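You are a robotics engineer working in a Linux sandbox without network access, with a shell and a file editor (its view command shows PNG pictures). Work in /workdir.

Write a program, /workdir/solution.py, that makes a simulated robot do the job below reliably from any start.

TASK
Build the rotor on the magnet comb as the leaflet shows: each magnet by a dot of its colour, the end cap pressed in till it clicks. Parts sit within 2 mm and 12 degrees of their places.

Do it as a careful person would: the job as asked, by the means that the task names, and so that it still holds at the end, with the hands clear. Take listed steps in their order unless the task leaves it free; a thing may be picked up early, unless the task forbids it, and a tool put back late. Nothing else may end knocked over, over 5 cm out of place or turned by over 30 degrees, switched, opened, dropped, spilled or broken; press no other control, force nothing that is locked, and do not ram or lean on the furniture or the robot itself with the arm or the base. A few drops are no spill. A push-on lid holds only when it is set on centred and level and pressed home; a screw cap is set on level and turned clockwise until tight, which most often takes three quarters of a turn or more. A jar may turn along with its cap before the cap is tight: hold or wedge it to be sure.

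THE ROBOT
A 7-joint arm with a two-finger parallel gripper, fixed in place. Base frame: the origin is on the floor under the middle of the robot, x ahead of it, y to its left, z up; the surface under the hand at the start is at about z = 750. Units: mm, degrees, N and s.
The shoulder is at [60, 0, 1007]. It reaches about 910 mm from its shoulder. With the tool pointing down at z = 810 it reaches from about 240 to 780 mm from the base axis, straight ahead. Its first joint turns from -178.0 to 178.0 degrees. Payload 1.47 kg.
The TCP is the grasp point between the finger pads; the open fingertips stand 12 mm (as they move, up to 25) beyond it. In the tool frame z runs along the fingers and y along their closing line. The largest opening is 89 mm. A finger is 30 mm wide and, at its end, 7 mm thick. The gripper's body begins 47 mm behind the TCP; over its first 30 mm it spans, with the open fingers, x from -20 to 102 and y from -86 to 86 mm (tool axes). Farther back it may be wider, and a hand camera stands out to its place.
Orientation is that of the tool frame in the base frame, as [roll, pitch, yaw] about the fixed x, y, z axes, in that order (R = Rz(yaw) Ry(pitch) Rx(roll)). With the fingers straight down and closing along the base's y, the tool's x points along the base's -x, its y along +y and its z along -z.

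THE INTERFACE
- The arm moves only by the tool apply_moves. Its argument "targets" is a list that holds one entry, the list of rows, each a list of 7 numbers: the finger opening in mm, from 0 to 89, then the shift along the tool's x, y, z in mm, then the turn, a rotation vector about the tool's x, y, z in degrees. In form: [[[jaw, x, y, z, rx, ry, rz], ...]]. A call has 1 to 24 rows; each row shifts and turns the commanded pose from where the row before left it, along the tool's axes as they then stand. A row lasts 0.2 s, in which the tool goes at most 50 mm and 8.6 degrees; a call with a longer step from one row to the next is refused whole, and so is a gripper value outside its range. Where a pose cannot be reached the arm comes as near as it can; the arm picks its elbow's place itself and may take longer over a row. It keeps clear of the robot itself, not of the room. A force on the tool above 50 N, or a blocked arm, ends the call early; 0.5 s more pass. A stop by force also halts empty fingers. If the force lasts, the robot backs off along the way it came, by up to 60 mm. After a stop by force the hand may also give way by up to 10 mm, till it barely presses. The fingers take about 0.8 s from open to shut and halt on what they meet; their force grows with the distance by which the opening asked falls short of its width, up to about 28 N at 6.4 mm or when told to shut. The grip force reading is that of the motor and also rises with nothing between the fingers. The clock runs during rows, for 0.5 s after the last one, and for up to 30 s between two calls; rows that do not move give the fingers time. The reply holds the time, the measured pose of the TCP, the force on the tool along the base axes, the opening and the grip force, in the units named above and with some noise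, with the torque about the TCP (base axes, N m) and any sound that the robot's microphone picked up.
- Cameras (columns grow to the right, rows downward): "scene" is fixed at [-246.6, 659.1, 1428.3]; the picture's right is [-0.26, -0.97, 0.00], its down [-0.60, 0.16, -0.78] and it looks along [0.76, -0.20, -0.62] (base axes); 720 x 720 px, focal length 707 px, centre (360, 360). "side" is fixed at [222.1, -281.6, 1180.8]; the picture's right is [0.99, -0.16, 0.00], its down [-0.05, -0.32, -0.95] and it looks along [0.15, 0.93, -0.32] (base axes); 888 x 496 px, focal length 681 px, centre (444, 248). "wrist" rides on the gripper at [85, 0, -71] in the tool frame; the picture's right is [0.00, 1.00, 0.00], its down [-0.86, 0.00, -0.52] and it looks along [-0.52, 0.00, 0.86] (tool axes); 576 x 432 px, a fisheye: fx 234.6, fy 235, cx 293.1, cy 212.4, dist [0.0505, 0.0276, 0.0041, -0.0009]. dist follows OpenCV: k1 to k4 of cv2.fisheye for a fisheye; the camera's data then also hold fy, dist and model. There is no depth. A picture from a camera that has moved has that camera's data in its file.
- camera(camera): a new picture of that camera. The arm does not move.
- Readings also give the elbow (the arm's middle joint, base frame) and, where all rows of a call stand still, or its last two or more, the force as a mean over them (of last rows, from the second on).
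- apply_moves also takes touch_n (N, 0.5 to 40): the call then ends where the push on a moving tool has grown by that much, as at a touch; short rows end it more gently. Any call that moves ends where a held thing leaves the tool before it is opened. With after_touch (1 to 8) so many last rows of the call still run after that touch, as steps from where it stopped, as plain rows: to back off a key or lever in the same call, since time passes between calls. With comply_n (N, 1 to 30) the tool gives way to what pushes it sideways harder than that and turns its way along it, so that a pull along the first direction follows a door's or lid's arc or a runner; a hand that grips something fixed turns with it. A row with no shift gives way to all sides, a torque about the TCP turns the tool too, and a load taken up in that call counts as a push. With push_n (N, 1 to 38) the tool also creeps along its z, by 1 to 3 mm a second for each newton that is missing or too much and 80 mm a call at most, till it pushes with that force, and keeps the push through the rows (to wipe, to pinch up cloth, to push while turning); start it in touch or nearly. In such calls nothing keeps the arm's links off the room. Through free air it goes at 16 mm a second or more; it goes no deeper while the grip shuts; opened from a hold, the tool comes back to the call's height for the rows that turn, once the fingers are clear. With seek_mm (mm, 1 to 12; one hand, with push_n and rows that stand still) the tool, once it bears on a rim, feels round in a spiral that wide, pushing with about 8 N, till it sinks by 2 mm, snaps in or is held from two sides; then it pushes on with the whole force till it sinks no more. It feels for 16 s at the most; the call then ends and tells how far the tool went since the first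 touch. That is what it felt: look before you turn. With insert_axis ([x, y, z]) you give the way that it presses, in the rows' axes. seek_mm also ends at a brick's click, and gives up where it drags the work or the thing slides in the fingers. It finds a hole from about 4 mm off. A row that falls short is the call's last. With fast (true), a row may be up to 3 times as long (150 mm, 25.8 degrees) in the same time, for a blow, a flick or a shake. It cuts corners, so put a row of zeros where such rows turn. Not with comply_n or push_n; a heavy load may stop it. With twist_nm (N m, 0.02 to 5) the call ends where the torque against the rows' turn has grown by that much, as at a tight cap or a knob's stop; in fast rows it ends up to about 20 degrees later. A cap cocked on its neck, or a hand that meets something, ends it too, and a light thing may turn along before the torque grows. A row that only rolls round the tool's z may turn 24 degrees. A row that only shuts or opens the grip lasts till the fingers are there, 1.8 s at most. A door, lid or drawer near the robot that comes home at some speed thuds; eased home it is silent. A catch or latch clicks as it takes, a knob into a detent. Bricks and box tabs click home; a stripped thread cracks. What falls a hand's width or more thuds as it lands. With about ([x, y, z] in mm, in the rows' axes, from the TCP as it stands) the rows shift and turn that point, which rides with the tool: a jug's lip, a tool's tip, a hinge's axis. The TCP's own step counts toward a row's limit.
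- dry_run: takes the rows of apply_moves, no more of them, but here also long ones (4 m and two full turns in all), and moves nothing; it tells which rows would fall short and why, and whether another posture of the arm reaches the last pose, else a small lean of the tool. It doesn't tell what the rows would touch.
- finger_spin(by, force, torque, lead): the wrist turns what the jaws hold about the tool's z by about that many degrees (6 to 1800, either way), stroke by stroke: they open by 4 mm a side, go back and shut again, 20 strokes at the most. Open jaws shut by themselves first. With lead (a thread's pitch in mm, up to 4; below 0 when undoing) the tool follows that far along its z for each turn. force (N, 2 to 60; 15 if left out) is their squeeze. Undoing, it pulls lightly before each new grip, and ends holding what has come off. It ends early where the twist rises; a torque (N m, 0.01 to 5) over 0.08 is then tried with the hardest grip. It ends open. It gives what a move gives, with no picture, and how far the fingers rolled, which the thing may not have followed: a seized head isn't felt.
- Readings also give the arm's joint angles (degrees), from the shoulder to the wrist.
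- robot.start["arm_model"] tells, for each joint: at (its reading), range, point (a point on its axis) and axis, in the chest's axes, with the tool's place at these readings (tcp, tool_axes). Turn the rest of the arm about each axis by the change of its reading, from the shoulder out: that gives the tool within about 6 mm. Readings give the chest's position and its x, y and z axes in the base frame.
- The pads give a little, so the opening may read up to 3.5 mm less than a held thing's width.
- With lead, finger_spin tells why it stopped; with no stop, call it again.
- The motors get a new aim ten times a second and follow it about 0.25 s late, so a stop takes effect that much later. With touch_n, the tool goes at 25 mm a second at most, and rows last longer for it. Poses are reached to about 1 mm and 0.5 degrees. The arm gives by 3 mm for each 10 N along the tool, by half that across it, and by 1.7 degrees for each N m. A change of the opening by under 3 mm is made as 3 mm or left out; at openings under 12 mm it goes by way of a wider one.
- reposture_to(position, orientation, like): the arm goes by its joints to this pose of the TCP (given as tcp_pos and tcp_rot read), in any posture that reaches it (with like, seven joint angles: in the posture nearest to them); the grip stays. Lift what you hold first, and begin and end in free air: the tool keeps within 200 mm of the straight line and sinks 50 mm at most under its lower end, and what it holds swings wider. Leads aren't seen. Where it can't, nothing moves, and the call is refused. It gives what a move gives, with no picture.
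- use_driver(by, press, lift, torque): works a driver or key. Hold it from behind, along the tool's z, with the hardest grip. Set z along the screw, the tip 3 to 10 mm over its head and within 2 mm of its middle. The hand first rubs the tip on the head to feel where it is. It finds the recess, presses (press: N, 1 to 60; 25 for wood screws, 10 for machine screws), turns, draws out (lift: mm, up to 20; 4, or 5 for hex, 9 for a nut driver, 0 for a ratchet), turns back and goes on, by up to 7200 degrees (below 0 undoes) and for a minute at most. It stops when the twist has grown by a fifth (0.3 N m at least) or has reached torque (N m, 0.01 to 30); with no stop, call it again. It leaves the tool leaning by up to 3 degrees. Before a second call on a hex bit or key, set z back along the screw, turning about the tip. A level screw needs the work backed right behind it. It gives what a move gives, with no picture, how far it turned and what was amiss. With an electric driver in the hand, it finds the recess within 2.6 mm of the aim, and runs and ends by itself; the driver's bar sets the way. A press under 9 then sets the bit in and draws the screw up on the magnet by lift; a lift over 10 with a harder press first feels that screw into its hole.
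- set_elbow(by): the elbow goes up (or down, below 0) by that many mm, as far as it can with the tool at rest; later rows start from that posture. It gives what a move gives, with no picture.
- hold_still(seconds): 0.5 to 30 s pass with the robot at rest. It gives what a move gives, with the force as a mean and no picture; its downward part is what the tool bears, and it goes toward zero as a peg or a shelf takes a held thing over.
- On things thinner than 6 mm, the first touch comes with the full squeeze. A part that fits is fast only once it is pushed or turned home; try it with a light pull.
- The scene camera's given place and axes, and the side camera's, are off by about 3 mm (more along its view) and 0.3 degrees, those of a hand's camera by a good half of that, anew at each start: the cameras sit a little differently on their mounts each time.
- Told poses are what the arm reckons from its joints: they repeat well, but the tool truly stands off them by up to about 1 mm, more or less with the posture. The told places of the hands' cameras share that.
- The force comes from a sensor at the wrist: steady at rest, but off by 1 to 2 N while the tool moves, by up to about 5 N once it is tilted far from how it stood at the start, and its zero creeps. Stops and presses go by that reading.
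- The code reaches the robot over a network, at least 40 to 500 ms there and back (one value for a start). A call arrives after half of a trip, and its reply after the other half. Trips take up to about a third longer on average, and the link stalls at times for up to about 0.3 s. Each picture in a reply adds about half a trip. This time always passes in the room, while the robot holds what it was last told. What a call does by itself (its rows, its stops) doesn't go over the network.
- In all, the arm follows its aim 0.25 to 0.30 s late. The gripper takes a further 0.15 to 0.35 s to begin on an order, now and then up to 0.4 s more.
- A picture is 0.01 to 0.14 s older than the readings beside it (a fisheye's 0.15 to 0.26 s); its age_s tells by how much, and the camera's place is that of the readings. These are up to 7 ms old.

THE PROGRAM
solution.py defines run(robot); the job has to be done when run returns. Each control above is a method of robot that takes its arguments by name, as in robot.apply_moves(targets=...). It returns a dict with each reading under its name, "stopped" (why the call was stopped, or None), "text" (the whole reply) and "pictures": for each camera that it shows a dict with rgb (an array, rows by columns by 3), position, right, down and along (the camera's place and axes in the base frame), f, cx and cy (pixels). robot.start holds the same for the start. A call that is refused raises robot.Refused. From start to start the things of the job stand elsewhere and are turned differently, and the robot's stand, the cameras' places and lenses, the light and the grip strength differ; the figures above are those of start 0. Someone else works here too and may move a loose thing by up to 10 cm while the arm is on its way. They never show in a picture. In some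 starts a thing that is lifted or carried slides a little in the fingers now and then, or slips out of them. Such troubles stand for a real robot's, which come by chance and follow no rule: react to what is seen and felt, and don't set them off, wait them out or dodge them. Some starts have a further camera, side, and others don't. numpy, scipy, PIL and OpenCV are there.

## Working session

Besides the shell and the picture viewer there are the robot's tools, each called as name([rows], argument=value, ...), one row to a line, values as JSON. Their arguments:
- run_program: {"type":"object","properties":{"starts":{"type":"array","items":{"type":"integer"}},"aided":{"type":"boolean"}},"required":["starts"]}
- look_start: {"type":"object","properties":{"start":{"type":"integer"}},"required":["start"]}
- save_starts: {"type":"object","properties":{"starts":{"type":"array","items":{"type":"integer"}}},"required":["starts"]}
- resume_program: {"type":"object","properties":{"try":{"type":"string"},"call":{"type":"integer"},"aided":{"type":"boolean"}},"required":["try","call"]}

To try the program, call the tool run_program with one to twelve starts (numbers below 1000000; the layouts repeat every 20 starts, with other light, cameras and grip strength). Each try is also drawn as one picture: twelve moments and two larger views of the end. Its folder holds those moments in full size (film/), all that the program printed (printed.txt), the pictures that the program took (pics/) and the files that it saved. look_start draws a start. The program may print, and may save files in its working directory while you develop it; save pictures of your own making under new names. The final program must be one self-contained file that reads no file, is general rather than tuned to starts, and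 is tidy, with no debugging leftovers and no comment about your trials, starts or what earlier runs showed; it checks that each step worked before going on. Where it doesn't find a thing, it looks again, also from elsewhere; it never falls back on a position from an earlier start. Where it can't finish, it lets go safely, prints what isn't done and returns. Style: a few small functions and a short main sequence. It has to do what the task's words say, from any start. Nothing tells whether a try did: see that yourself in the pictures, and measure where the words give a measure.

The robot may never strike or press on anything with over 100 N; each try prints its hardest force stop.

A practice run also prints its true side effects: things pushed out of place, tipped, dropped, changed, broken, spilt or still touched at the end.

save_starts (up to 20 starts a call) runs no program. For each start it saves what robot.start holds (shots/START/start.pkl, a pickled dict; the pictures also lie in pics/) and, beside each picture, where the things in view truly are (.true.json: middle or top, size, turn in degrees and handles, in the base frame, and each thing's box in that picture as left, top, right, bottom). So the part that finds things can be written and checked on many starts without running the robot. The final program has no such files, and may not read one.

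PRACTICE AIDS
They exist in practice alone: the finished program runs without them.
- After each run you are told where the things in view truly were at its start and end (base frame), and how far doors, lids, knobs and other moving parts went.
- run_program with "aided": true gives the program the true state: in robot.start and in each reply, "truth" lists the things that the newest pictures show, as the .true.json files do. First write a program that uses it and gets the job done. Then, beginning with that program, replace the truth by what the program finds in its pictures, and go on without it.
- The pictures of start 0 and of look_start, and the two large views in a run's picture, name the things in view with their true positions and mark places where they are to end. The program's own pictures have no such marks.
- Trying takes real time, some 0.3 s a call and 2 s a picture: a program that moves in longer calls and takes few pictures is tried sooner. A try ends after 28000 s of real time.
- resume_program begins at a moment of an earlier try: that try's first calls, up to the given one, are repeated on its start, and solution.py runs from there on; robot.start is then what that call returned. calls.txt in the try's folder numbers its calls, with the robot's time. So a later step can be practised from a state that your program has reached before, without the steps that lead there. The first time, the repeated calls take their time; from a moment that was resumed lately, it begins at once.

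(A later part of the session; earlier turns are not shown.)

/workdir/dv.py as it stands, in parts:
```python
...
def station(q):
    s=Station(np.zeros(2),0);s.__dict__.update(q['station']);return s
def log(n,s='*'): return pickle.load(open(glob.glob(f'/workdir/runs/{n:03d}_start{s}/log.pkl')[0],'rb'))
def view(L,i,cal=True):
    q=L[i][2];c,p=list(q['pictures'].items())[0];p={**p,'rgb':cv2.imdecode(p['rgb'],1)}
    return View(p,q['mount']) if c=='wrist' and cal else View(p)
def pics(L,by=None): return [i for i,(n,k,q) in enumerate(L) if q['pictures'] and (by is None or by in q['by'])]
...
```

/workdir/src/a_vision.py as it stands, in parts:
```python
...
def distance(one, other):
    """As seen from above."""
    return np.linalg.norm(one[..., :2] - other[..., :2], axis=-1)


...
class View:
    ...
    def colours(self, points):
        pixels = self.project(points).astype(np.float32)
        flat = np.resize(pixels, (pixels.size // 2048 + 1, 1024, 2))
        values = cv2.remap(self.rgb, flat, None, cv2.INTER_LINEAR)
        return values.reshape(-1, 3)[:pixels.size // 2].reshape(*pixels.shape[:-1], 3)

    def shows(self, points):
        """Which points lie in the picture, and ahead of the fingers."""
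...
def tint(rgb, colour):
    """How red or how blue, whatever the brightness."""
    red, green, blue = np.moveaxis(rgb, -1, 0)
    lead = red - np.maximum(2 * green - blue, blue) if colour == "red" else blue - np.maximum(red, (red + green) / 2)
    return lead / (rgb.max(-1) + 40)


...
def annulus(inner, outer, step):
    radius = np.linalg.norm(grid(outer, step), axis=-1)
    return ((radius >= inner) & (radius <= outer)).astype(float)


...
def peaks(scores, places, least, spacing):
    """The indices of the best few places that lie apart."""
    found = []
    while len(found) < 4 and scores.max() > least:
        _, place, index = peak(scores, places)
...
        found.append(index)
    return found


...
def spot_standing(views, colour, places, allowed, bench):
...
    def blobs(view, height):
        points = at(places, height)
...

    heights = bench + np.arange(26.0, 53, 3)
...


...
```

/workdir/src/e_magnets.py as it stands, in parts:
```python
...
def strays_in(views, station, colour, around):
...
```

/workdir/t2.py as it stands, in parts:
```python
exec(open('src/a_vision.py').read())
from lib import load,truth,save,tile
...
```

```bash
cd /workdir; python3 - <<'E'
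s=open('src/a_vision.py').read()
s=s.replace('''        image = (tint(view.colours(points), colour) * view.shows(points)).astype(np.float32)
        return cv2.GaussianBlur(image, (0, 0), 1.2) - cv2.GaussianBlur(image, (0, 0), 6)
''','''        image = cv2.GaussianBlur((tint(view.colours(points), colour) * view.shows(points)).astype(np.float32), (0, 0), 1.2)
        return image - np.maximum(cv2.dilate(image, annulus(7.5, 8.5, 1.0).astype(np.uint8)), 0)
''')
s=s.replace('''    scores = np.array([np.min([blobs(view, height) for view in views], 0) * allowed for height in heights])
''','''    seen = np.array([[blobs(view, height) for height in heights] for view in views])
    scores = (seen.min(0) + seen.mean(0)) / 2 * allowed
''')
s=s.replace("peaks(scores.max(0), places, 0.12, 10)]","peaks(scores.max(0), places, 0.1, 10)]")
s=s.replace("Coloured tops that all views put","Lone coloured tops that all views put")
s=s.replace('''        scores = scores * (np.linalg.norm(places - place, axis=-1) > spacing)
''','''        note("peak", _)
        scores = scores * (distance(places, place) > spacing)
''')
open('src/a_vision.py','w').write(s)
E
cat > t5.py <<'E'
from dv import *
import dv,time
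P=[];out=[]
def note(*a):
    if a[0]=='peak': P.append(round(float(a[1]),2))
    else: out.append(f"{'S' if a[1][4]==90 else 'L'}{a[2]:.2f}{a[3]}")
dv.note=note
for r,s in eval(sys.argv[1]):
    L=log(r,s);K=pics(L,'look_around') or pics(L,'strays_round')
    for j in range(0,len(K),3):
        q=L[K[j]][2];st=station(q);st.strays=[];V=[view(L,k) for k in K[j:j+3]];col='blue' if 'blue' in st.emptied else 'red'
        T=[np.array(t['centre']) for n,k,q in L[K[j]:K[j+2]+1] for t in q.get('truth',[]) if col in t['name'] and t['centre'][2]<785]
        dv.truth_of=lambda col,p:'' if T and min(distance(t,p) for t in T)<4 else '!'
        around=V[0].position[:2];P.clear();out.clear()
        strays_in(V,st,col,around);print(s,K[j],sorted({round(distance(t,around)) for t in T}),P,out)
E
python3 t5.py "((9,14),(10,15),(10,16),(10,17))"
```

```text
14 137 [11, 37] [0.46, 0.45] ['L0.63', 'L0.55']
14 143 [3, 40] [0.45, 0.33, 0.17] ['L0.59', 'L0.50', 'L0.28!']
14 161 [1, 187] [0.44] ['L0.54']
14 182 [3, 188] [0.41] ['S0.41']
14 205 [12] [0.45] ['L0.54']
14 223 [3] [0.45] ['L0.54']
14 242 [3] [0.44] ['L0.53']
14 263 [3] [0.42] ['S0.43']
15 139 [9, 35, 58, 84] [0.43, 0.39, 0.44, 0.41] ['L0.49', 'L0.49', 'S0.39', 'S0.42']
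15 154 [2, 27, 49, 74] [0.45, 0.41, 0.43, 0.41, 0.1] ['L0.52', 'L0.52', 'S0.39', 'S0.43', 'S0.17!']
15 168 [2, 28, 49, 73] [0.46, 0.42, 0.42, 0.41] ['L0.51', 'L0.51', 'S0.42', 'S0.39']
16 146 [26, 27, 59, 61] [0.45, 0.35, 0.15, 0.41, 0.21] ['L0.52', 'L0.45', 'L0.24!', 'S0.34']
16 152 [4, 8, 30, 55] [0.43, 0.33, 0.17, 0.16, 0.42, 0.15] ['L0.54', 'L0.43', 'L0.16!', 'L0.19!', 'S0.35']
16 170 [2, 144, 179, 205] [0.42] ['L0.51']
16 191 [] [0.43] ['S0.40!']
16 214 [25, 59, 60] [0.41, 0.34, 0.42] ['L0.40', 'L0.44', 'S0.34']
16 220 [1, 35, 48] [0.41, 0.34, 0.18, 0.17, 0.43] ['L0.38', 'L0.47', 'L0.16!', 'L0.19!', 'S0.35']
16 237 [2, 144, 205] [0.37, 0.14] ['L0.36', 'S0.21']
16 254 [2, 143, 204] [0.38, 0.14] ['L0.35', 'S0.21']
16 271 [1, 144, 204] [0.38, 0.14] ['L0.36', 'S0.20']
16 285 [7, 143, 204] [0.44, 0.14] ['L0.51', 'S0.19']
16 306 [2, 154, 203] [0.35, 0.43] ['L0.46', 'S0.40']
16 312 [2, 53, 150] [0.41, 0.34, 0.17, 0.3, 0.13] ['L0.50', 'L0.52', 'L0.26!', 'S0.27', 'S0.21!']
16 331 [5, 7, 203] [0.36, 0.21] ['L0.35', 'S0.35']
16 352 [1, 22, 206] [0.42, 0.17, 0.39] ['L0.53', 'L0.14!', 'S0.40']
16 358 [1, 23, 219] [0.42, 0.2, 0.44] ['L0.50', 'L0.15!', 'S0.38']
17 139 [43, 78, 88, 105] [0.43, 0.41, 0.35, 0.27] ['L0.58', 'L0.40', 'L0.50', 'S0.35']
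17 145 [4, 13, 71, 143] [0.46, 0.45, 0.38, 0.17, 0.19] ['L0.62', 'L0.53', 'L0.45', 'L0.23!', 'S0.37']
17 163 [5, 15, 221, 256] [0.45, 0.21] ['L0.52']
```

```bash
cd /workdir; ls; cat mk.sh; wc -l src/*.py; cat src/a_vision.py
```

```text
__pycache__
ba1.py
ba2.py
d3.npy
dv.py
hooks
lf.py
lib.py
mk.sh
old
pics
runs
shots
sl.py
solution.py
src
start0
t1.py
t2.py
t3.py
t4.py
t5.py
v
xb.py
# usage: sh mk.sh [hook] ["settings"]
cd /workdir; python3 - "${1:-none}" "${2:-}" <<'P'
import glob,sys
s=''.join(open(f).read() for f in sorted(glob.glob('src/[a-y]_*.py')))
s+=open('src/z_dev.py').read().replace('#HOOK\n',sys.argv[2]+'\n'+open(f'hooks/{sys.argv[1]}.py').read())
open('solution.py','w').write(s)
P
python3 -m py_compile solution.py
  391 src/a_vision.py
  160 src/b_arm.py
  138 src/c_station.py
  174 src/d_parts.py
  211 src/e_magnets.py
   12 src/f_run.py
   51 src/z_dev.py
 1137 total
"""Builds the rotor on the magnet comb: ring, red magnets, blue magnets, end cap."""
import cv2
import numpy as np
from scipy.optimize import least_squares
from scipy.spatial.transform import Rotation

# Sizes in mm; heights count from the bench top.
BENCH = 750.0
COMB_TOP, DOT_CIRCLE, SLOT_CIRCLE, SLOTS = 55.5, 16.8, 24.3, 14
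RIM, BORE, RING_HEIGHT, RING_SEAT = 29.0, 27.2, 38.0, 24.0
FLANGE, HUB, CAP_HEIGHT, CAP_SEAT = 11.0, 10.0, 23.0, 57.0
MAGNET, MAGNET_TOP = np.array([8.0, 4.0, 32.0]), 38.0
SOCKETS = np.array([[u, -22.0] for u in (-42, -14, 14, 42)] + [[u, 22.0] for u in (-28, 0, 28)])
FINGERTIP, FINGER_HALF, CAMERA_OUT = 25.0, 15.0, 85.0
SHOULDER = np.array([60.0, 0.0])


class Unfinished(Exception):
    """A step could not be done."""


# ---------------------------------------------------------------- geometry

def heading(angle):
    angle = np.radians(angle)
    return np.stack([np.cos(angle), np.sin(angle)], -1)


def bearing(vector):
    return np.degrees(np.arctan2(vector[..., 1], vector[..., 0]))


def distance(one, other):
    """As seen from above."""
    return np.linalg.norm(one[..., :2] - other[..., :2], axis=-1)


def wrap(angle, period=360.0):
    return (angle + period / 2) % period - period / 2


def turned(points, angle):
    return np.asarray(points) @ np.array([heading(angle), heading(angle + 90)])


def at(xy, z):
    xy = np.asarray(xy, float)
    return np.concatenate([xy, np.broadcast_to(z, xy.shape[:-1])[..., None]], -1)


def grid(half, step):
    line = np.arange(-round(half / step), round(half / step) + 1) * step
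    return np.stack(np.meshgrid(line, line), -1)


def lattice(low, high, pitch):
    lines = [np.linspace(a, b, int(np.ceil((b - a) / pitch)) + 1) for a, b in zip(low, high)]
    return np.stack(np.meshgrid(*lines), -1).reshape(-1, len(low))


def climb(score, start, steps, rounds=4, span=3):
    """Coarse-to-fine grid search; score takes an array of candidates."""
    best, steps = np.array(start, float), np.array(steps, float)
    offsets = np.stack(np.meshgrid(*[np.arange(-span, span + 1)] * len(best)), -1).reshape(-1, len(best))
    for _ in range(rounds):
        candidates = best + offsets * steps
        scores = score(candidates)
        best, steps = candidates[np.argmax(scores)], steps / 2.5
    return best, scores.max()


# ---------------------------------------------------------------- pictures

class View:
    """A picture with its camera; mount is the camera's error (shift and turn in its own axes)."""

    def __init__(self, picture, mount=np.zeros(6)):
        self.picture = picture
        self.rgb = picture["rgb"].astype(np.float32)
        self.on_hand = picture.get("model") == "fisheye"
        axes = np.array([picture["right"], picture["down"], picture["along"]]).T
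        self.position = picture["position"] + axes @ mount[:3]
        self.axes = axes @ Rotation.from_rotvec(mount[3:], degrees=True).as_matrix()

    def project(self, points):
        lens = self.picture
        x, y, z = np.moveaxis((points - self.position) @ self.axes, -1, 0)
        if self.on_hand:
            radius = np.hypot(x, y) + 1e-9
            angle = np.arctan2(radius, z)
            scale = angle * np.polyval([*lens["dist"][::-1], 1], np.minimum(angle, 1.5) ** 2) / radius
        else:
            scale = 1 / np.maximum(z, 1e-3)
        return np.stack([lens["cx"] + lens["f"] * x * scale,
                         lens["cy"] + lens.get("fy", lens["f"]) * y * scale], -1)

    def colours(self, points):
        pixels = self.project(points).astype(np.float32)
        flat = np.resize(pixels, (pixels.size // 2048 + 1, 1024, 2))
        values = cv2.remap(self.rgb, flat, None, cv2.INTER_LINEAR)
        return values.reshape(-1, 3)[:pixels.size // 2].reshape(*pixels.shape[:-1], 3)

    def shows(self, points):
        """Which points lie in the picture, and ahead of the fingers."""
        column, row = np.moveaxis(self.project(points), -1, 0)
        rows, columns = self.rgb.shape[:2]
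        inside = (column > 1) & (column < columns - 2) & (row > 1) & (row < rows - 2)
        if self.on_hand:
            across, below = column - self.picture["cx"], row - self.picture["cy"]
            inside &= (np.hypot(across, below) < 280) & (below < 30)
        return inside


def brightness(rgb):
    return rgb.mean(-1)


def tint(rgb, colour):
    """How red or how blue, whatever the brightness."""
    red, green, blue = np.moveaxis(rgb, -1, 0)
    lead = red - np.maximum(2 * green - blue, blue) if colour == "red" else blue - np.maximum(red, (red + green) / 2)
    return lead / (rgb.max(-1) + 40)


def correlate(image, kernel):
    return cv2.filter2D(image.astype(np.float32), -1, (kernel / np.abs(kernel).sum()).astype(np.float32))


def annulus(inner, outer, step):
    radius = np.linalg.norm(grid(outer, step), axis=-1)
    return ((radius >= inner) & (radius <= outer)).astype(float)


def peak(scores, places):
    index = np.unravel_index(np.argmax(scores), scores.shape)
    return scores[index], places[index], index


def peaks(scores, places, least, spacing):
    """The indices of the best few places that lie apart."""
    found = []
    while len(found) < 4 and scores.max() > least:
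        _, place, index = peak(scores, places)
        note("peak", _)
        scores = scores * (distance(places, place) > spacing)
        found.append(index)
    return found


# ---------------------------------------------------------------- the comb

def dot_places(centre, first_red):
    """The dots in their order; the even ones are red."""
    return centre + DOT_CIRCLE * heading(first_red + np.arange(SLOTS) * 360 / SLOTS)


def spot_comb(view, around, half, bench, step=1.5, anywhere=False):
    """Finds the circle of alternating dots on white: score, centre and the bearing of a red dot."""
    places = around + grid(half, step)
    points = at(places, bench + COMB_TOP)
    rgb = view.colours(points)
    light = cv2.GaussianBlur(rgb.max(-1), (0, 0), 6 / step) + 40
    warmth = (rgb[..., 0] - rgb[..., 2]) / light
    white = np.clip(correlate(rgb.min(-1) / light, annulus(0, DOT_CIRCLE - 6, step)) / 0.3 - 1.3, 0, 1)
    band = annulus(DOT_CIRCLE - 2, DOT_CIRCLE + 2, step)
    angle = np.radians(bearing(grid(DOT_CIRCLE + 2, step)))
    waves = [correlate(warmth, band * np.cos(n * angle)) + 1j * correlate(warmth, band * np.sin(n * angle))
             for n in (7, 5, 9)]
    scores = (abs(waves[0]) - abs(waves[1]) - abs(waves[2])) * white
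    score, centre, index = peak(scores * (anywhere | view.shows(points)), places)
    return score, centre, np.degrees(np.angle(waves[0][index])) / 7


def dot_pixels(view, centre, first_red, bench):
    """The pixels of the dots' middles."""
    patch = grid(3.6, 0.2)[annulus(0, 3.6, 0.2) > 0]
    dots = dot_places(centre, first_red)
    for _ in range(8):
        white = view.colours(at(dots[:, None] + patch, bench + COMB_TOP)).min(-1)
        low, high = np.percentile(white, [15, 85], axis=1, keepdims=True)
        weight = np.clip(((high - white) / (high - low + 1) - 0.2) / 0.6, 1e-6, 1)
        dots = dots + weight @ patch / weight.sum(1, keepdims=True)
    return view.project(at(dots, bench + COMB_TOP))


def slots_filled(view, centre, bearings, colour, bench):
    tops = centre + SLOT_CIRCLE * heading(bearings[:, None] + np.linspace(-5, 5, 5))
    return tint(view.colours(at(tops, bench + COMB_TOP)).mean(1), colour) > 0.2


def round_the_comb(view, centre, radius, height):
    """The colours along a circle round the comb's axis."""
    return view.colours(at(centre + radius * heading(np.arange(0, 360, 5)), height))


def ring_is_seated(view, centre, bench):
    """Seen from above, the ring's dark rim stands against the bright plate all round."""
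    rim, plate = (brightness(round_the_comb(view, centre, radius, bench + RING_SEAT + RING_HEIGHT)) for radius in (27.5, 31.5))
    return np.mean(rim < 0.6 * plate) > 0.9


def cap_is_on(view, centre, bench):
    rgb = round_the_comb(view, centre, RIM - 3, bench + CAP_SEAT + FLANGE)
    return np.mean(rgb[:, :2].min(-1) - rgb[:, 2] > 0.2 * rgb[:, 0] + 5) > 0.8


# ---------------------------------------------------------------- the trays

def spot_tray(view, colour, around, half, bench, step):
    """Finds the pattern of seven magnet tops: score, centre and the bearing of its rows."""
    places = around + grid(half + 50, step)
    points = at(places, bench + MAGNET_TOP)
    image = tint(view.colours(points), colour).astype(np.float32)
    blobs = cv2.GaussianBlur(image, (0, 0), 2.5 / step) - cv2.GaussianBlur(image, (0, 0), 6 / step)
    blobs = np.sqrt(np.maximum(cv2.dilate(blobs, np.ones((2, 2))), 0)) * view.shows(points)
    found = []
    for angle in range(0, 360, 3):
        shifts = np.round(turned(SOCKETS, angle) / step).astype(int)
        tops = np.array([np.roll(blobs, -shift[::-1], (0, 1)) for shift in shifts])
        found.append((*peak(tops.mean(0) + tops.min(0), places)[:2], angle))
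    return max(found, key=lambda tray: tray[0])


def magnet_tops(view, colour, places, angle, height):
    """How well a magnet's top face stands out at each of the places."""
    patch = grid(7, 0.5).reshape(-1, 2)
    beyond = (abs(patch) - MAGNET[:2] / 2).max(-1)
    face, frame = np.clip(0.5 - beyond, 0, 1), np.clip(0.5 + beyond, 0, 1) * (beyond < 2.5)
    used = face + frame > 0
    rgb = view.colours(at(places[..., None, :] + turned(patch[used], angle), height))
    return tint(rgb, colour) @ (face / face.sum() - frame / frame.sum())[used]


def fit_tray(view, colour, centre, angle, bench):
    """Gives the pattern's centre, the bearing of its rows and how well each magnet shows."""
    def tops(pose):
        return magnet_tops(view, colour, pose[:2] + turned(SOCKETS, pose[2]), pose[2], bench + MAGNET_TOP)

    def score(poses):
        return np.array([tops(pose).mean() for pose in poses])

    pose, _ = climb(score, [*centre, angle], [1.5, 1.5, 1.5], rounds=5, span=2)
    return pose[:2], pose[2], tops(pose)


# ---------------------------------------------------------------- magnets out of place

def spot_lying(views, colour, places, allowed, bench):
    """Rough poses where two coloured ends have bright metal between them; places lie 1 mm apart."""
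    def along(image, shift):
        return np.roll(image, np.round(shift).astype(int)[::-1], (0, 1))

    points, angles = at(places, bench + 8), np.arange(0, 180, 6)
    scores = np.zeros((len(angles), *places.shape[:2]), np.float32)
    for view, free, weight in zip(views, allowed, (1.0, 0.8, 0.8)):
        rgb = cv2.GaussianBlur(view.colours(points), (0, 0), 0.7)
        band = tint(rgb, colour) * free * view.shows(points)
        metal = np.minimum(rgb.min(-1) / 255 - 0.2, 0.45 - 2 * np.maximum(band, 0))
        for layer, way in zip(scores, heading(angles)):
            for half in (14, 12, 10):
                body = np.min([along(metal, way * part * (half - 5)) for part in (-1, -0.5, 0, 0.5, 1)], 0)
                parts = np.array([along(band, way * half), along(band, -way * half), body])
                np.maximum(layer, weight * (0.8 * parts.min(0) + 0.2 * parts.mean(0)), out=layer)
    return [np.array([*places[index], bench + 11, angles[scores.argmax(0)[index]], 0])
            for index in peaks(scores.max(0), places, 0.15, 12)]


def face_points(poses, patch):
    """Points of a magnet's middle plane; a pose is its middle, its bearing and its slope."""
    axes = Rotation.from_euler("ZY", poses[..., 3:], degrees=True).as_matrix()
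    return poses[..., None, :3] + patch @ np.swapaxes(axes[..., :2], -1, -2)


def fit_lying(views, colour, pose):
    """Fits a lying magnet to several views: its pose and how well it shows."""
    patch = lattice((-19.5, -7.5), (19.5, 7.5), 1.5)
    ridge = np.cos(patch[:, 1] * np.pi / 8.25)
    ends = np.exp(-((abs(patch[:, 0]) - 14) / 2.5) ** 2) * (1 + ridge)
    ends = ends / ends.sum() - 1 / len(patch)
    body = (ridge - ridge.mean()) * (abs(patch[:, 0]) < 11)

    def score(poses):
        seen = np.array([view.colours(face_points(poses, patch)) for view in views])
        return (tint(seen, colour) @ ends + seen.min(-1) / 255 @ body / abs(body).sum()).mean(0)

    return climb(score, pose, [1.2, 1.2, 5, 4, 16], rounds=4, span=2)


def spot_standing(views, colour, places, allowed, bench):
    """Lone coloured tops that all views put at the same place above the ground; places lie 1 mm apart."""
    def blobs(view, height):
        points = at(places, height)
        image = cv2.GaussianBlur((tint(view.colours(points), colour) * view.shows(points)).astype(np.float32), (0, 0), 1.2)
        return image - np.maximum(cv2.dilate(image, annulus(7.5, 8.5, 1.0).astype(np.uint8)), 0)

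    heights = bench + np.arange(26.0, 53, 3)
    seen = np.array([[blobs(view, height) for height in heights] for view in views])
    scores = (seen.min(0) + seen.mean(0)) / 2 * allowed
    return [at(places[index], heights[scores.argmax(0)[index]]) for index in peaks(scores.max(0), places, 0.1, 10)]


def fit_standing(views, colour, top):
    """Fits a standing magnet's top band to several views: its pose and how well it shows."""
    def score(poses):
        return np.array([np.mean([magnet_tops(view, colour, pose[:2], pose[3], pose[2]) for view in views])
                         for pose in poses])

    angle = max(range(0, 180, 15), key=lambda angle: score(np.array([[*top, angle]]))[0])
    (x, y, band, angle), shown = climb(score, [*top, angle], [0.7, 0.7, 1.5, 6], rounds=3, span=2)
    return np.array([x, y, band + 3 - MAGNET[2] / 2, angle + 90, 90]), shown


# ---------------------------------------------------------------- ring and cap

def bench_likeness(view, rgb, around, bench):
    """1 where a colour has the bench top's hue and about its brightness."""
    points = at(around + grid(200, 8), bench)
    samples = view.colours(points)[view.shows(points)]
    green = samples[samples[:, 1] > samples[:, 0] + 8]
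    typical = np.median(green if len(green) else samples, axis=0)
    greenness = lambda c: (c[..., 1] - c[..., 0]) / (brightness(c) + 15)
    light = brightness(rgb) / brightness(typical)
    return np.clip(greenness(rgb) / greenness(typical) * 2.5, 0, 1) * np.clip((light - 0.3) / 0.25, 0, 1), light


def spot_ring(view, places, allowed, bench, step):
    """Finds a dark upright tube that stands free on the bench: score and centre."""
    middle = places.mean((0, 1))
    wall, clear, seen = [], [], allowed
    for height in (2, 16, 30, RING_HEIGHT):
        points = at(places, bench + height)
        green, light = bench_likeness(view, view.colours(points), middle, bench)
        wall.append(correlate(np.clip((0.5 - light) / 0.2, 0, 1), annulus(RIM - 3, RIM - 0.5, step)))
        clear.append(correlate(green, annulus(RIM + 4, RIM + 9, step)))
        seen = seen & (correlate(view.shows(points), annulus(0, RIM, step)) > 0.9)
    return peak(np.min(wall[:3], 0) * np.minimum(clear[0] + clear[-1], 1) * seen, places)[:2]


def goldness(rgb):
    """1 for gold, also where its glare is white."""
    red, green, blue = np.moveaxis(rgb, -1, 0)
    yellow = (np.minimum(red, green) - blue) / (red + 30)
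    return np.clip(np.maximum((yellow - 0.1) / 0.2, (red - 235) / 15), 0, 1)


def spot_cap(view, places, allowed, bench, step):
    """Finds a golden wheel that lies free on the bench: score and centre."""
    points = at(places, bench + FLANGE)
    rgb = view.colours(points)
    gold, green = goldness(rgb), bench_likeness(view, rgb, places.mean((0, 1)), bench)[0]
    rim = correlate(gold, annulus(RIM - 6, RIM - 1, step)) - correlate(gold, annulus(RIM + 3, RIM + 7, step))
    free = np.minimum(correlate(green, annulus(RIM + 5, RIM + 12, step)) * 2, 1)
    seen = allowed & (correlate(view.shows(points), annulus(0, RIM, step)) > 0.9)
    return peak(rim * free * seen, places)[:2]


def outline(view, centres, bottom, top, margin):
    """Points round the silhouette of upright cylinders, margin outside it."""
    outward = heading(np.arange(0, 360, 5))
    rims = centres[:, None] + (RIM + margin) * outward
    facing = ((view.position[:2] - centres[0] - RIM * outward) * outward).sum(-1) > 0
    return at(rims, np.where(facing, bottom, top))


def fit_round(view, centre, bottom, top, inside):
    """Fits an upright cylinder's outline; inside tells its colours from others. Gives centre and contrast."""
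    def contrast(centres, reach):
        return np.mean([np.sign(margin) * -inside(view.colours(outline(view, centres, bottom, top, margin))).mean(1)
                        for margin in (-reach, -reach / 2, reach / 2, reach)], 0) * 2

    centre, _ = climb(lambda centres: contrast(centres, 4.0), centre, [2.0, 2.0], rounds=1, span=8)
    return climb(lambda centres: contrast(centres, 1.2), centre, [0.8, 0.8])


def fit_ring(view, centre, bench):
    def inside(rgb):
        return np.clip((0.8 - brightness(rgb) / light) / 0.5, 0, 1)

    light = np.median(brightness(view.colours(at(centre + (RIM + 12) * heading(np.arange(0, 360, 5)), bench))))
    return fit_round(view, centre, bench, bench + RING_HEIGHT, inside)


def fit_cap(view, centre, bench):
    return fit_round(view, centre, bench + FLANGE - 4, bench + FLANGE, goldness)


def spoke_bearing(view, centre, bench):
    angles = np.arange(0, 360, 3)
    places = centre + np.array([15.0, 17.0, 19.0])[:, None, None] * heading(angles)
    gold = goldness(view.colours(at(places, bench + FLANGE - 1))).mean(0)
    return np.degrees(np.angle(gold @ np.exp(6j * np.radians(angles)))) / 6
```

```bash
cd /workdir; cat src/b_arm.py src/c_station.py
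```

```text
# ---------------------------------------------------------------- the arm

def attitude(yaw, lean=0.0):
    """Fingers down, the hand camera looking toward the bearing yaw; lean raises the camera."""
    return Rotation.from_euler("ZY", [yaw, 180 + lean], degrees=True)


def within_reach(position, yaw, lean):
    flange = position + attitude(yaw, lean).apply([0, 0, -247])
    return np.hypot(np.linalg.norm(flange[:2] - SHOULDER) - 76, flange[2] - 1007) < 640


def hand_points(jaw):
    """Points that fill the fingers, their links, the gripper's body, the camera and the wrist, in the tool frame."""
    finger, link = jaw / 2 + 8, jaw / 2 + 25
    return np.concatenate([lattice((-15, -finger, -12), (15, finger, 22), 35),
                           lattice((-18, -link, -40), (18, link, -12), 35),
                           lattice((-20, -link - 17, -77), (20, link + 17, -40), 35),
                           lattice((45, -18, -85), (102, 18, -47), 35),
                           lattice((-45, -55, -290), (45, 55, -90), 50)])


class Arm:
    """Moves the tool to poses in the base frame. The yaw is counted on past a full turn."""

    def __init__(self, robot):
        self.robot, self.mount = robot, np.zeros(6)
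        self.reading = robot.start
        self.position, self.rotation = self.measured()
        self.yaw, self.lean = bearing(-self.rotation.as_matrix()[:, 0]), 0.0
        self.yaw += 360 * round((self.roll(self.position, self.yaw) - self.reading["joint angles"][6]) / 360)
        self.jaw, self.clicked = min(self.reading["opening"], 89.0), False

    def measured(self):
        return np.array(self.reading["tcp_pos"]), Rotation.from_euler("xyz", self.reading["tcp_rot"], degrees=True)

    def force(self):
        return np.array(self.reading.get("mean force", self.reading["wrist_force"]))

    @staticmethod
    def roll(position, yaw):
        """About where the last joint stands at this pose."""
        return bearing(position[:2] - SHOULDER) - yaw - 180

    def nearest_yaw(self, position, yaw, period=360):
        """Of the yaws that do the same, the nearest that the last joint allows."""
        yaws = wrap(yaw, period) + period * np.arange(-720 // period, 720 // period)
        return min(yaws, key=lambda y: abs(y - self.yaw) + 100 * max(abs(self.roll(position, y)) - 150, 0))

    def rows(self, position, yaw, lean, step):
        count = int(max(np.linalg.norm(position - self.position) / step,
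                        np.hypot(yaw - self.yaw, lean - self.lean) / 7.5)) + 1
        shift, rotation, rows = (position - self.position) / count, self.rotation, []
        for part in np.arange(1, count + 1) / count:
            following = attitude(self.yaw + part * (yaw - self.yaw), self.lean + part * (lean - self.lean))
            turn = (rotation.inv() * following).as_rotvec(degrees=True)
            rows.append([self.jaw, *rotation.inv().apply(shift), *turn])
            rotation = following
        return rows

    def send(self, rows, **options):
        for first in range(0, len(rows), 24):
            targets = [[[float(value) for value in row] for row in rows[first:first + 24]]]
            self.reading = self.robot.apply_moves(targets=targets, **options)
            self.clicked |= any(sound in str(self.reading.get("heard")) for sound in ("snap", "click"))
            if self.reading["stopped"]:
                return False
        return True

    def move(self, position, yaw=None, lean=None, jaw=None, step=45.0, **options):
        """One straight move; tells whether it ran to its end."""
        yaw, lean = self.yaw if yaw is None else yaw, self.lean if lean is None else lean
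        self.jaw = self.jaw if jaw is None else jaw
        done = self.send(self.rows(position, yaw, lean, step) + [[self.jaw, 0, 0, 0, 0, 0, 0]], **options)
        reached, rotation = self.measured()
        # Half of a small miss is taken to last, the rest to be scatter.
        trust = 0.5 if done and np.linalg.norm(reached - position) < 2 else 1.0
        self.position = position + trust * (reached - position)
        miss = (attitude(yaw, lean).inv() * rotation).as_rotvec()
        self.rotation = attitude(yaw, lean) * Rotation.from_rotvec(trust * miss)
        if np.linalg.norm(miss) > 0.01:
            facing = bearing(rotation.as_matrix()[:, 1]) - 90
            yaw += wrap(facing - yaw)
            lean = wrap((attitude(yaw).inv() * rotation).as_rotvec(degrees=True)[1])
        self.yaw, self.lean = yaw, lean
        return done

    def go(self, position, yaw=None, lean=None, jaw=None, step=45.0):
        """A move through free air that has to arrive."""
        yaw, lean = self.yaw if yaw is None else yaw, self.lean if lean is None else lean
        for attempt in range(4):
            done = self.move(position, yaw, lean, jaw, step)
            if done and np.linalg.norm(self.position - position) < 2 and np.hypot(self.yaw - yaw, self.lean - lean) < 2:
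                return
            if "force" in str(self.reading["stopped"]) or np.linalg.norm(self.force()) > 10:
                break
            if attempt == 1:
                self.straighten()
                self.move(at(position[:2], self.position[2]), yaw, lean)
        raise Unfinished(f"the hand does not get to {np.round(position)}")

    def straighten(self):
        """Rises, and brings the elbow back over the line from the shoulder to the hand."""
        self.move(at(self.position[:2], max(self.position[2], BENCH + 200)))
        self.move(self.position, lean=0.0)
        like = [bearing(self.position[:2] - SHOULDER), 0, 0, 130, 0, 50, self.roll(self.position, self.yaw)]
        try:
            self.reading = self.robot.reposture_to(position=self.reading["tcp_pos"], orientation=self.reading["tcp_rot"],
                                                   like=[float(angle) for angle in like])
        except self.robot.Refused:
            return
        note("straight", np.round(like), self.reading["joint angles"])
        self.position, self.rotation = self.measured()

    def rise(self, height, step=45.0):
        if self.position[2] < height - 2:
            self.go(at(self.position[:2], height), step=step)

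    def feel(self, position, force, step=2.0):
        """Moves gently till it touches something; tells whether it got there untouched."""
        return self.move(position, step=step, touch_n=force)

    def descend(self, position):
        """Goes down to a place, the last part gently; tells whether it got there untouched."""
        self.go(position + [0, 0, 45])
        return self.feel(position, 5, step=5)

    def lift(self, height):
        """Lifts what is gripped, gently at first; lets go if it does not come."""
        if not self.feel(self.position + [0, 0, 8], 8) and "force" in self.reading["stopped"]:
            note("STUCK", self.reading["opening"], self.force())
            self.set_jaw(min(self.reading["opening"] + 4, 89.0))
            self.rise(self.position[2] + 30, step=5)
            self.set_jaw(0.0)
        self.rise(height, step=20)

    def set_jaw(self, opening):
        self.jaw = opening
        self.send([[opening, 0, 0, 0, 0, 0, 0]] * 2)
        return self.reading["opening"]

    def holds(self, width):
        return abs(self.reading["opening"] - width) < min(width / 2, 3.0)

    def holds_something(self):
        return self.jaw == 0 and self.reading["opening"] > 2

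    def look(self, camera="wrist"):
        picture = self.robot.camera(camera=camera)["pictures"][camera]
        return View(picture, self.mount) if camera == "wrist" else View(picture)

    def look_down_on(self, place, height, yaw, jaw=None):
        """A picture with the hand camera plumb over the place, or as near to that as the arm reaches."""
        position = at(place + CAMERA_OUT * heading(yaw), height)
        while not within_reach(position, yaw, 0.0):
            position[:2] -= 10 * heading(bearing(position[:2] - SHOULDER))
        self.go(position, self.nearest_yaw(position, yaw), 0.0, jaw)
        return self.look()


# ---------------------------------------------------------------- the work place

class Station:
    """What is known of the work place. Its own axes: along the trays' rows, and away from the robot."""

    def __init__(self, centre, first_red):
        self.bench, self.centre, self.first_red = BENCH, centre, first_red
        self.angle = bearing(centre - SHOULDER) - 90
        self.trays, self.loose, self.emptied, self.mounted = {}, {}, set(), set()
        self.strays, self.last_pick = [], centre

    def local(self, places):
        return turned(places - self.centre, -self.angle)

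    def place(self, local):
        return self.centre + turned(local, self.angle)

    @property
    def travel(self):
        return self.bench + 118

    def sockets(self, colour):
        centre, angle = self.trays[colour]
        return centre + turned(SOCKETS, angle)

    def slot_bearings(self, colour):
        return self.first_red + np.arange(colour == "blue", SLOTS, 2) * 360 / SLOTS

    def obstacles(self, points, but=None):
        """For each fixture and loose part: how far the points lie beside it, and its top."""
        blocks = [((0, 0), (60, 60), 0, 12), ((0, 0), (0, 0), 33, RING_SEAT), ((0, 0), (0, 0), RIM, 62),
                  ((-625, 0), (300, 600), 0, 115), ((605, 0), (300, 600), 0, 30)]
        for colour, (centre, _) in self.trays.items():
            blocks += [(self.local(centre), (75, 45), 0, 6)]
            blocks += [(socket, (7.3, 5.3), 0, 17.5 if colour in self.emptied else MAGNET_TOP)
                       for socket in self.local(self.sockets(colour))]
        blocks += [(self.local(centre), (0, 0), RIM, RING_HEIGHT if name == "ring" else CAP_HEIGHT)
                   for name, centre in self.loose.items() if name != but]
        blocks += [(self.local(point[:2]), (0, 0), 5, point[2] + 4 - self.bench)
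                   for pose in self.strays for point in face_points(pose, lattice((-12, 0), (12, 0), 6))]
        middles, halves, radii, tops = (np.array(column, float) for column in zip(*blocks))
        beyond = np.maximum(abs(self.local(points[..., None, :2]) - middles) - halves, 0)
        return np.linalg.norm(beyond, axis=-1) - radii, self.bench + tops

    def ground(self, points, margin):
        """The highest surface within the margin of each point."""
        gaps, tops = self.obstacles(points)
        return np.where(gaps < margin, tops, self.bench).max(-1)

    def clearance(self, points, but=None):
        """The least distance of the points from the fixtures, the parts and the leaflet."""
        gaps, tops = self.obstacles(points, but)
        leaflet = (90 + 0.67 * (points[:, 2] - self.bench) - self.local(points[:, :2])[:, 1]) * 0.83
        return min(np.maximum(gaps, points[:, 2:] - tops).min(), leaflet.min())


def find_comb(arm):
    """Gives the comb's rough place, from the fixed cameras or else from the hand's, and a look from above."""
    views = [View(picture) for picture in arm.robot.start["pictures"].values()]
    for facing in (0, 45, -45, 90, -90):
        guesses = sorted((spot_comb(view, np.array([300.0, 0.0]), 750, BENCH) for view in views), key=lambda g: -g[0])
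        for score, centre, _ in guesses:
            if score > 0.07 and 280 < np.linalg.norm(centre - SHOULDER) < 760:
                view = arm.look_down_on(centre, BENCH + 260, bearing(centre - SHOULDER) - 180)
                score, centre, first_red = spot_comb(view, centre, 120, BENCH, 1.0)
                if score > 0.09:
                    return Station(centre, first_red)
        views = [arm.look_down_on(SHOULDER + 520 * heading(facing), BENCH + 280, facing - 180), arm.look("scene")]
    raise Unfinished("the comb is not found")


def feel_comb_top(arm, station):
    """Touches the comb's top with shut fingers, which gives the bench's height."""
    top = station.bench + COMB_TOP + FINGERTIP
    arm.go(at(station.centre, top + 20), jaw=0.0)
    arm.set_jaw(0.0)
    if arm.feel(at(station.centre, top - 15), 3):
        raise Unfinished("the comb's top is not felt")
    arm.move(arm.position - [0, 0, 1.5])
    station.bench = arm.reading["tcp_pos"][2] - FINGERTIP - COMB_TOP
    arm.rise(top + 20)


def calibrate(arm, station):
    """Looks at the dots from all round, and fits the comb's place and the hand camera's mounting to them."""
    pictures, pixels = [], []
    for turn, ahead, height in ((0, 0, 100), (0, 70, 100), (90, 0, 100), (90, 70, 130), (180, 0, 100),
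                                (180, 70, 100), (-90, 70, 130), (-90, 0, 100)):
        outward = bearing(station.centre - SHOULDER)
        yaw = outward - 225 + turn
        ahead *= -0.4 if abs(wrap(yaw - outward)) < 90 else 1
        arm.go(at(station.centre + ahead * heading(yaw), station.bench + height), yaw, jaw=89.0)
        view = arm.look()
        score, centre, first_red = spot_comb(view, station.centre, 30, station.bench, 0.5, True)
        if score > 0.09:
            first_red = station.first_red + wrap(first_red - station.first_red, 720 / SLOTS)
            pictures.append(view.picture)
            pixels.append(dot_pixels(view, centre, first_red, station.bench))
    if len(pictures) < 5:
        raise Unfinished("the comb's dots are not seen well enough")

    def misses(x):
        dots = at(dot_places(x[:2], x[2]), station.bench + COMB_TOP)
        seen = [View(picture, x[3:]).project(dots) - found for picture, found in zip(pictures, pixels)]
        return np.concatenate([np.ravel(seen), x[3:6] * 0.2, x[6:] * 2])

    fit = least_squares(misses, [*station.centre, station.first_red, *np.zeros(6)], loss="soft_l1", f_scale=0.5)
    station.centre, station.first_red, arm.mount = fit.x[:2], fit.x[2], fit.x[3:]
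    note("cal", np.std(fit.fun).round(2), len(pictures))


def look_at_tray(arm, station, centre, angle):
    """A close look from over the front row, where no top covers the label."""
    return arm.look_down_on(centre + turned([25, -25], angle), station.travel, angle - 180)


def measure_tray(arm, station, colour, centre, angle):
    view = look_at_tray(arm, station, centre, angle)
    _, centre, angle = spot_tray(view, colour, centre, 60, station.bench, 1.0)
    centre, angle, shown = fit_tray(view, colour, centre, angle, station.bench)
    note("tray", centre, angle, shown.round(2))
    if np.sum(shown > 0.12) >= 6:
        station.trays[colour] = centre, angle


def find_trays(arm, station):
    for viewpoint in ((0, -60), (-150, -100), (150, -100), (0, 0)):
        view = arm.look_down_on(station.place(viewpoint), station.bench + 260, station.angle - 90)
        for colour in ("red", "blue"):
            score, centre, angle = spot_tray(view, colour, station.centre, 320, station.bench, 2.0)
            if score > 0.4 and colour not in station.trays:
                measure_tray(arm, station, colour, centre, angle)
        if len(station.trays) == 2:
            station.angle = bearing(sum(heading(angle) for _, angle in station.trays.values()))
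            return
    raise Unfinished("the magnet trays are not found")
```

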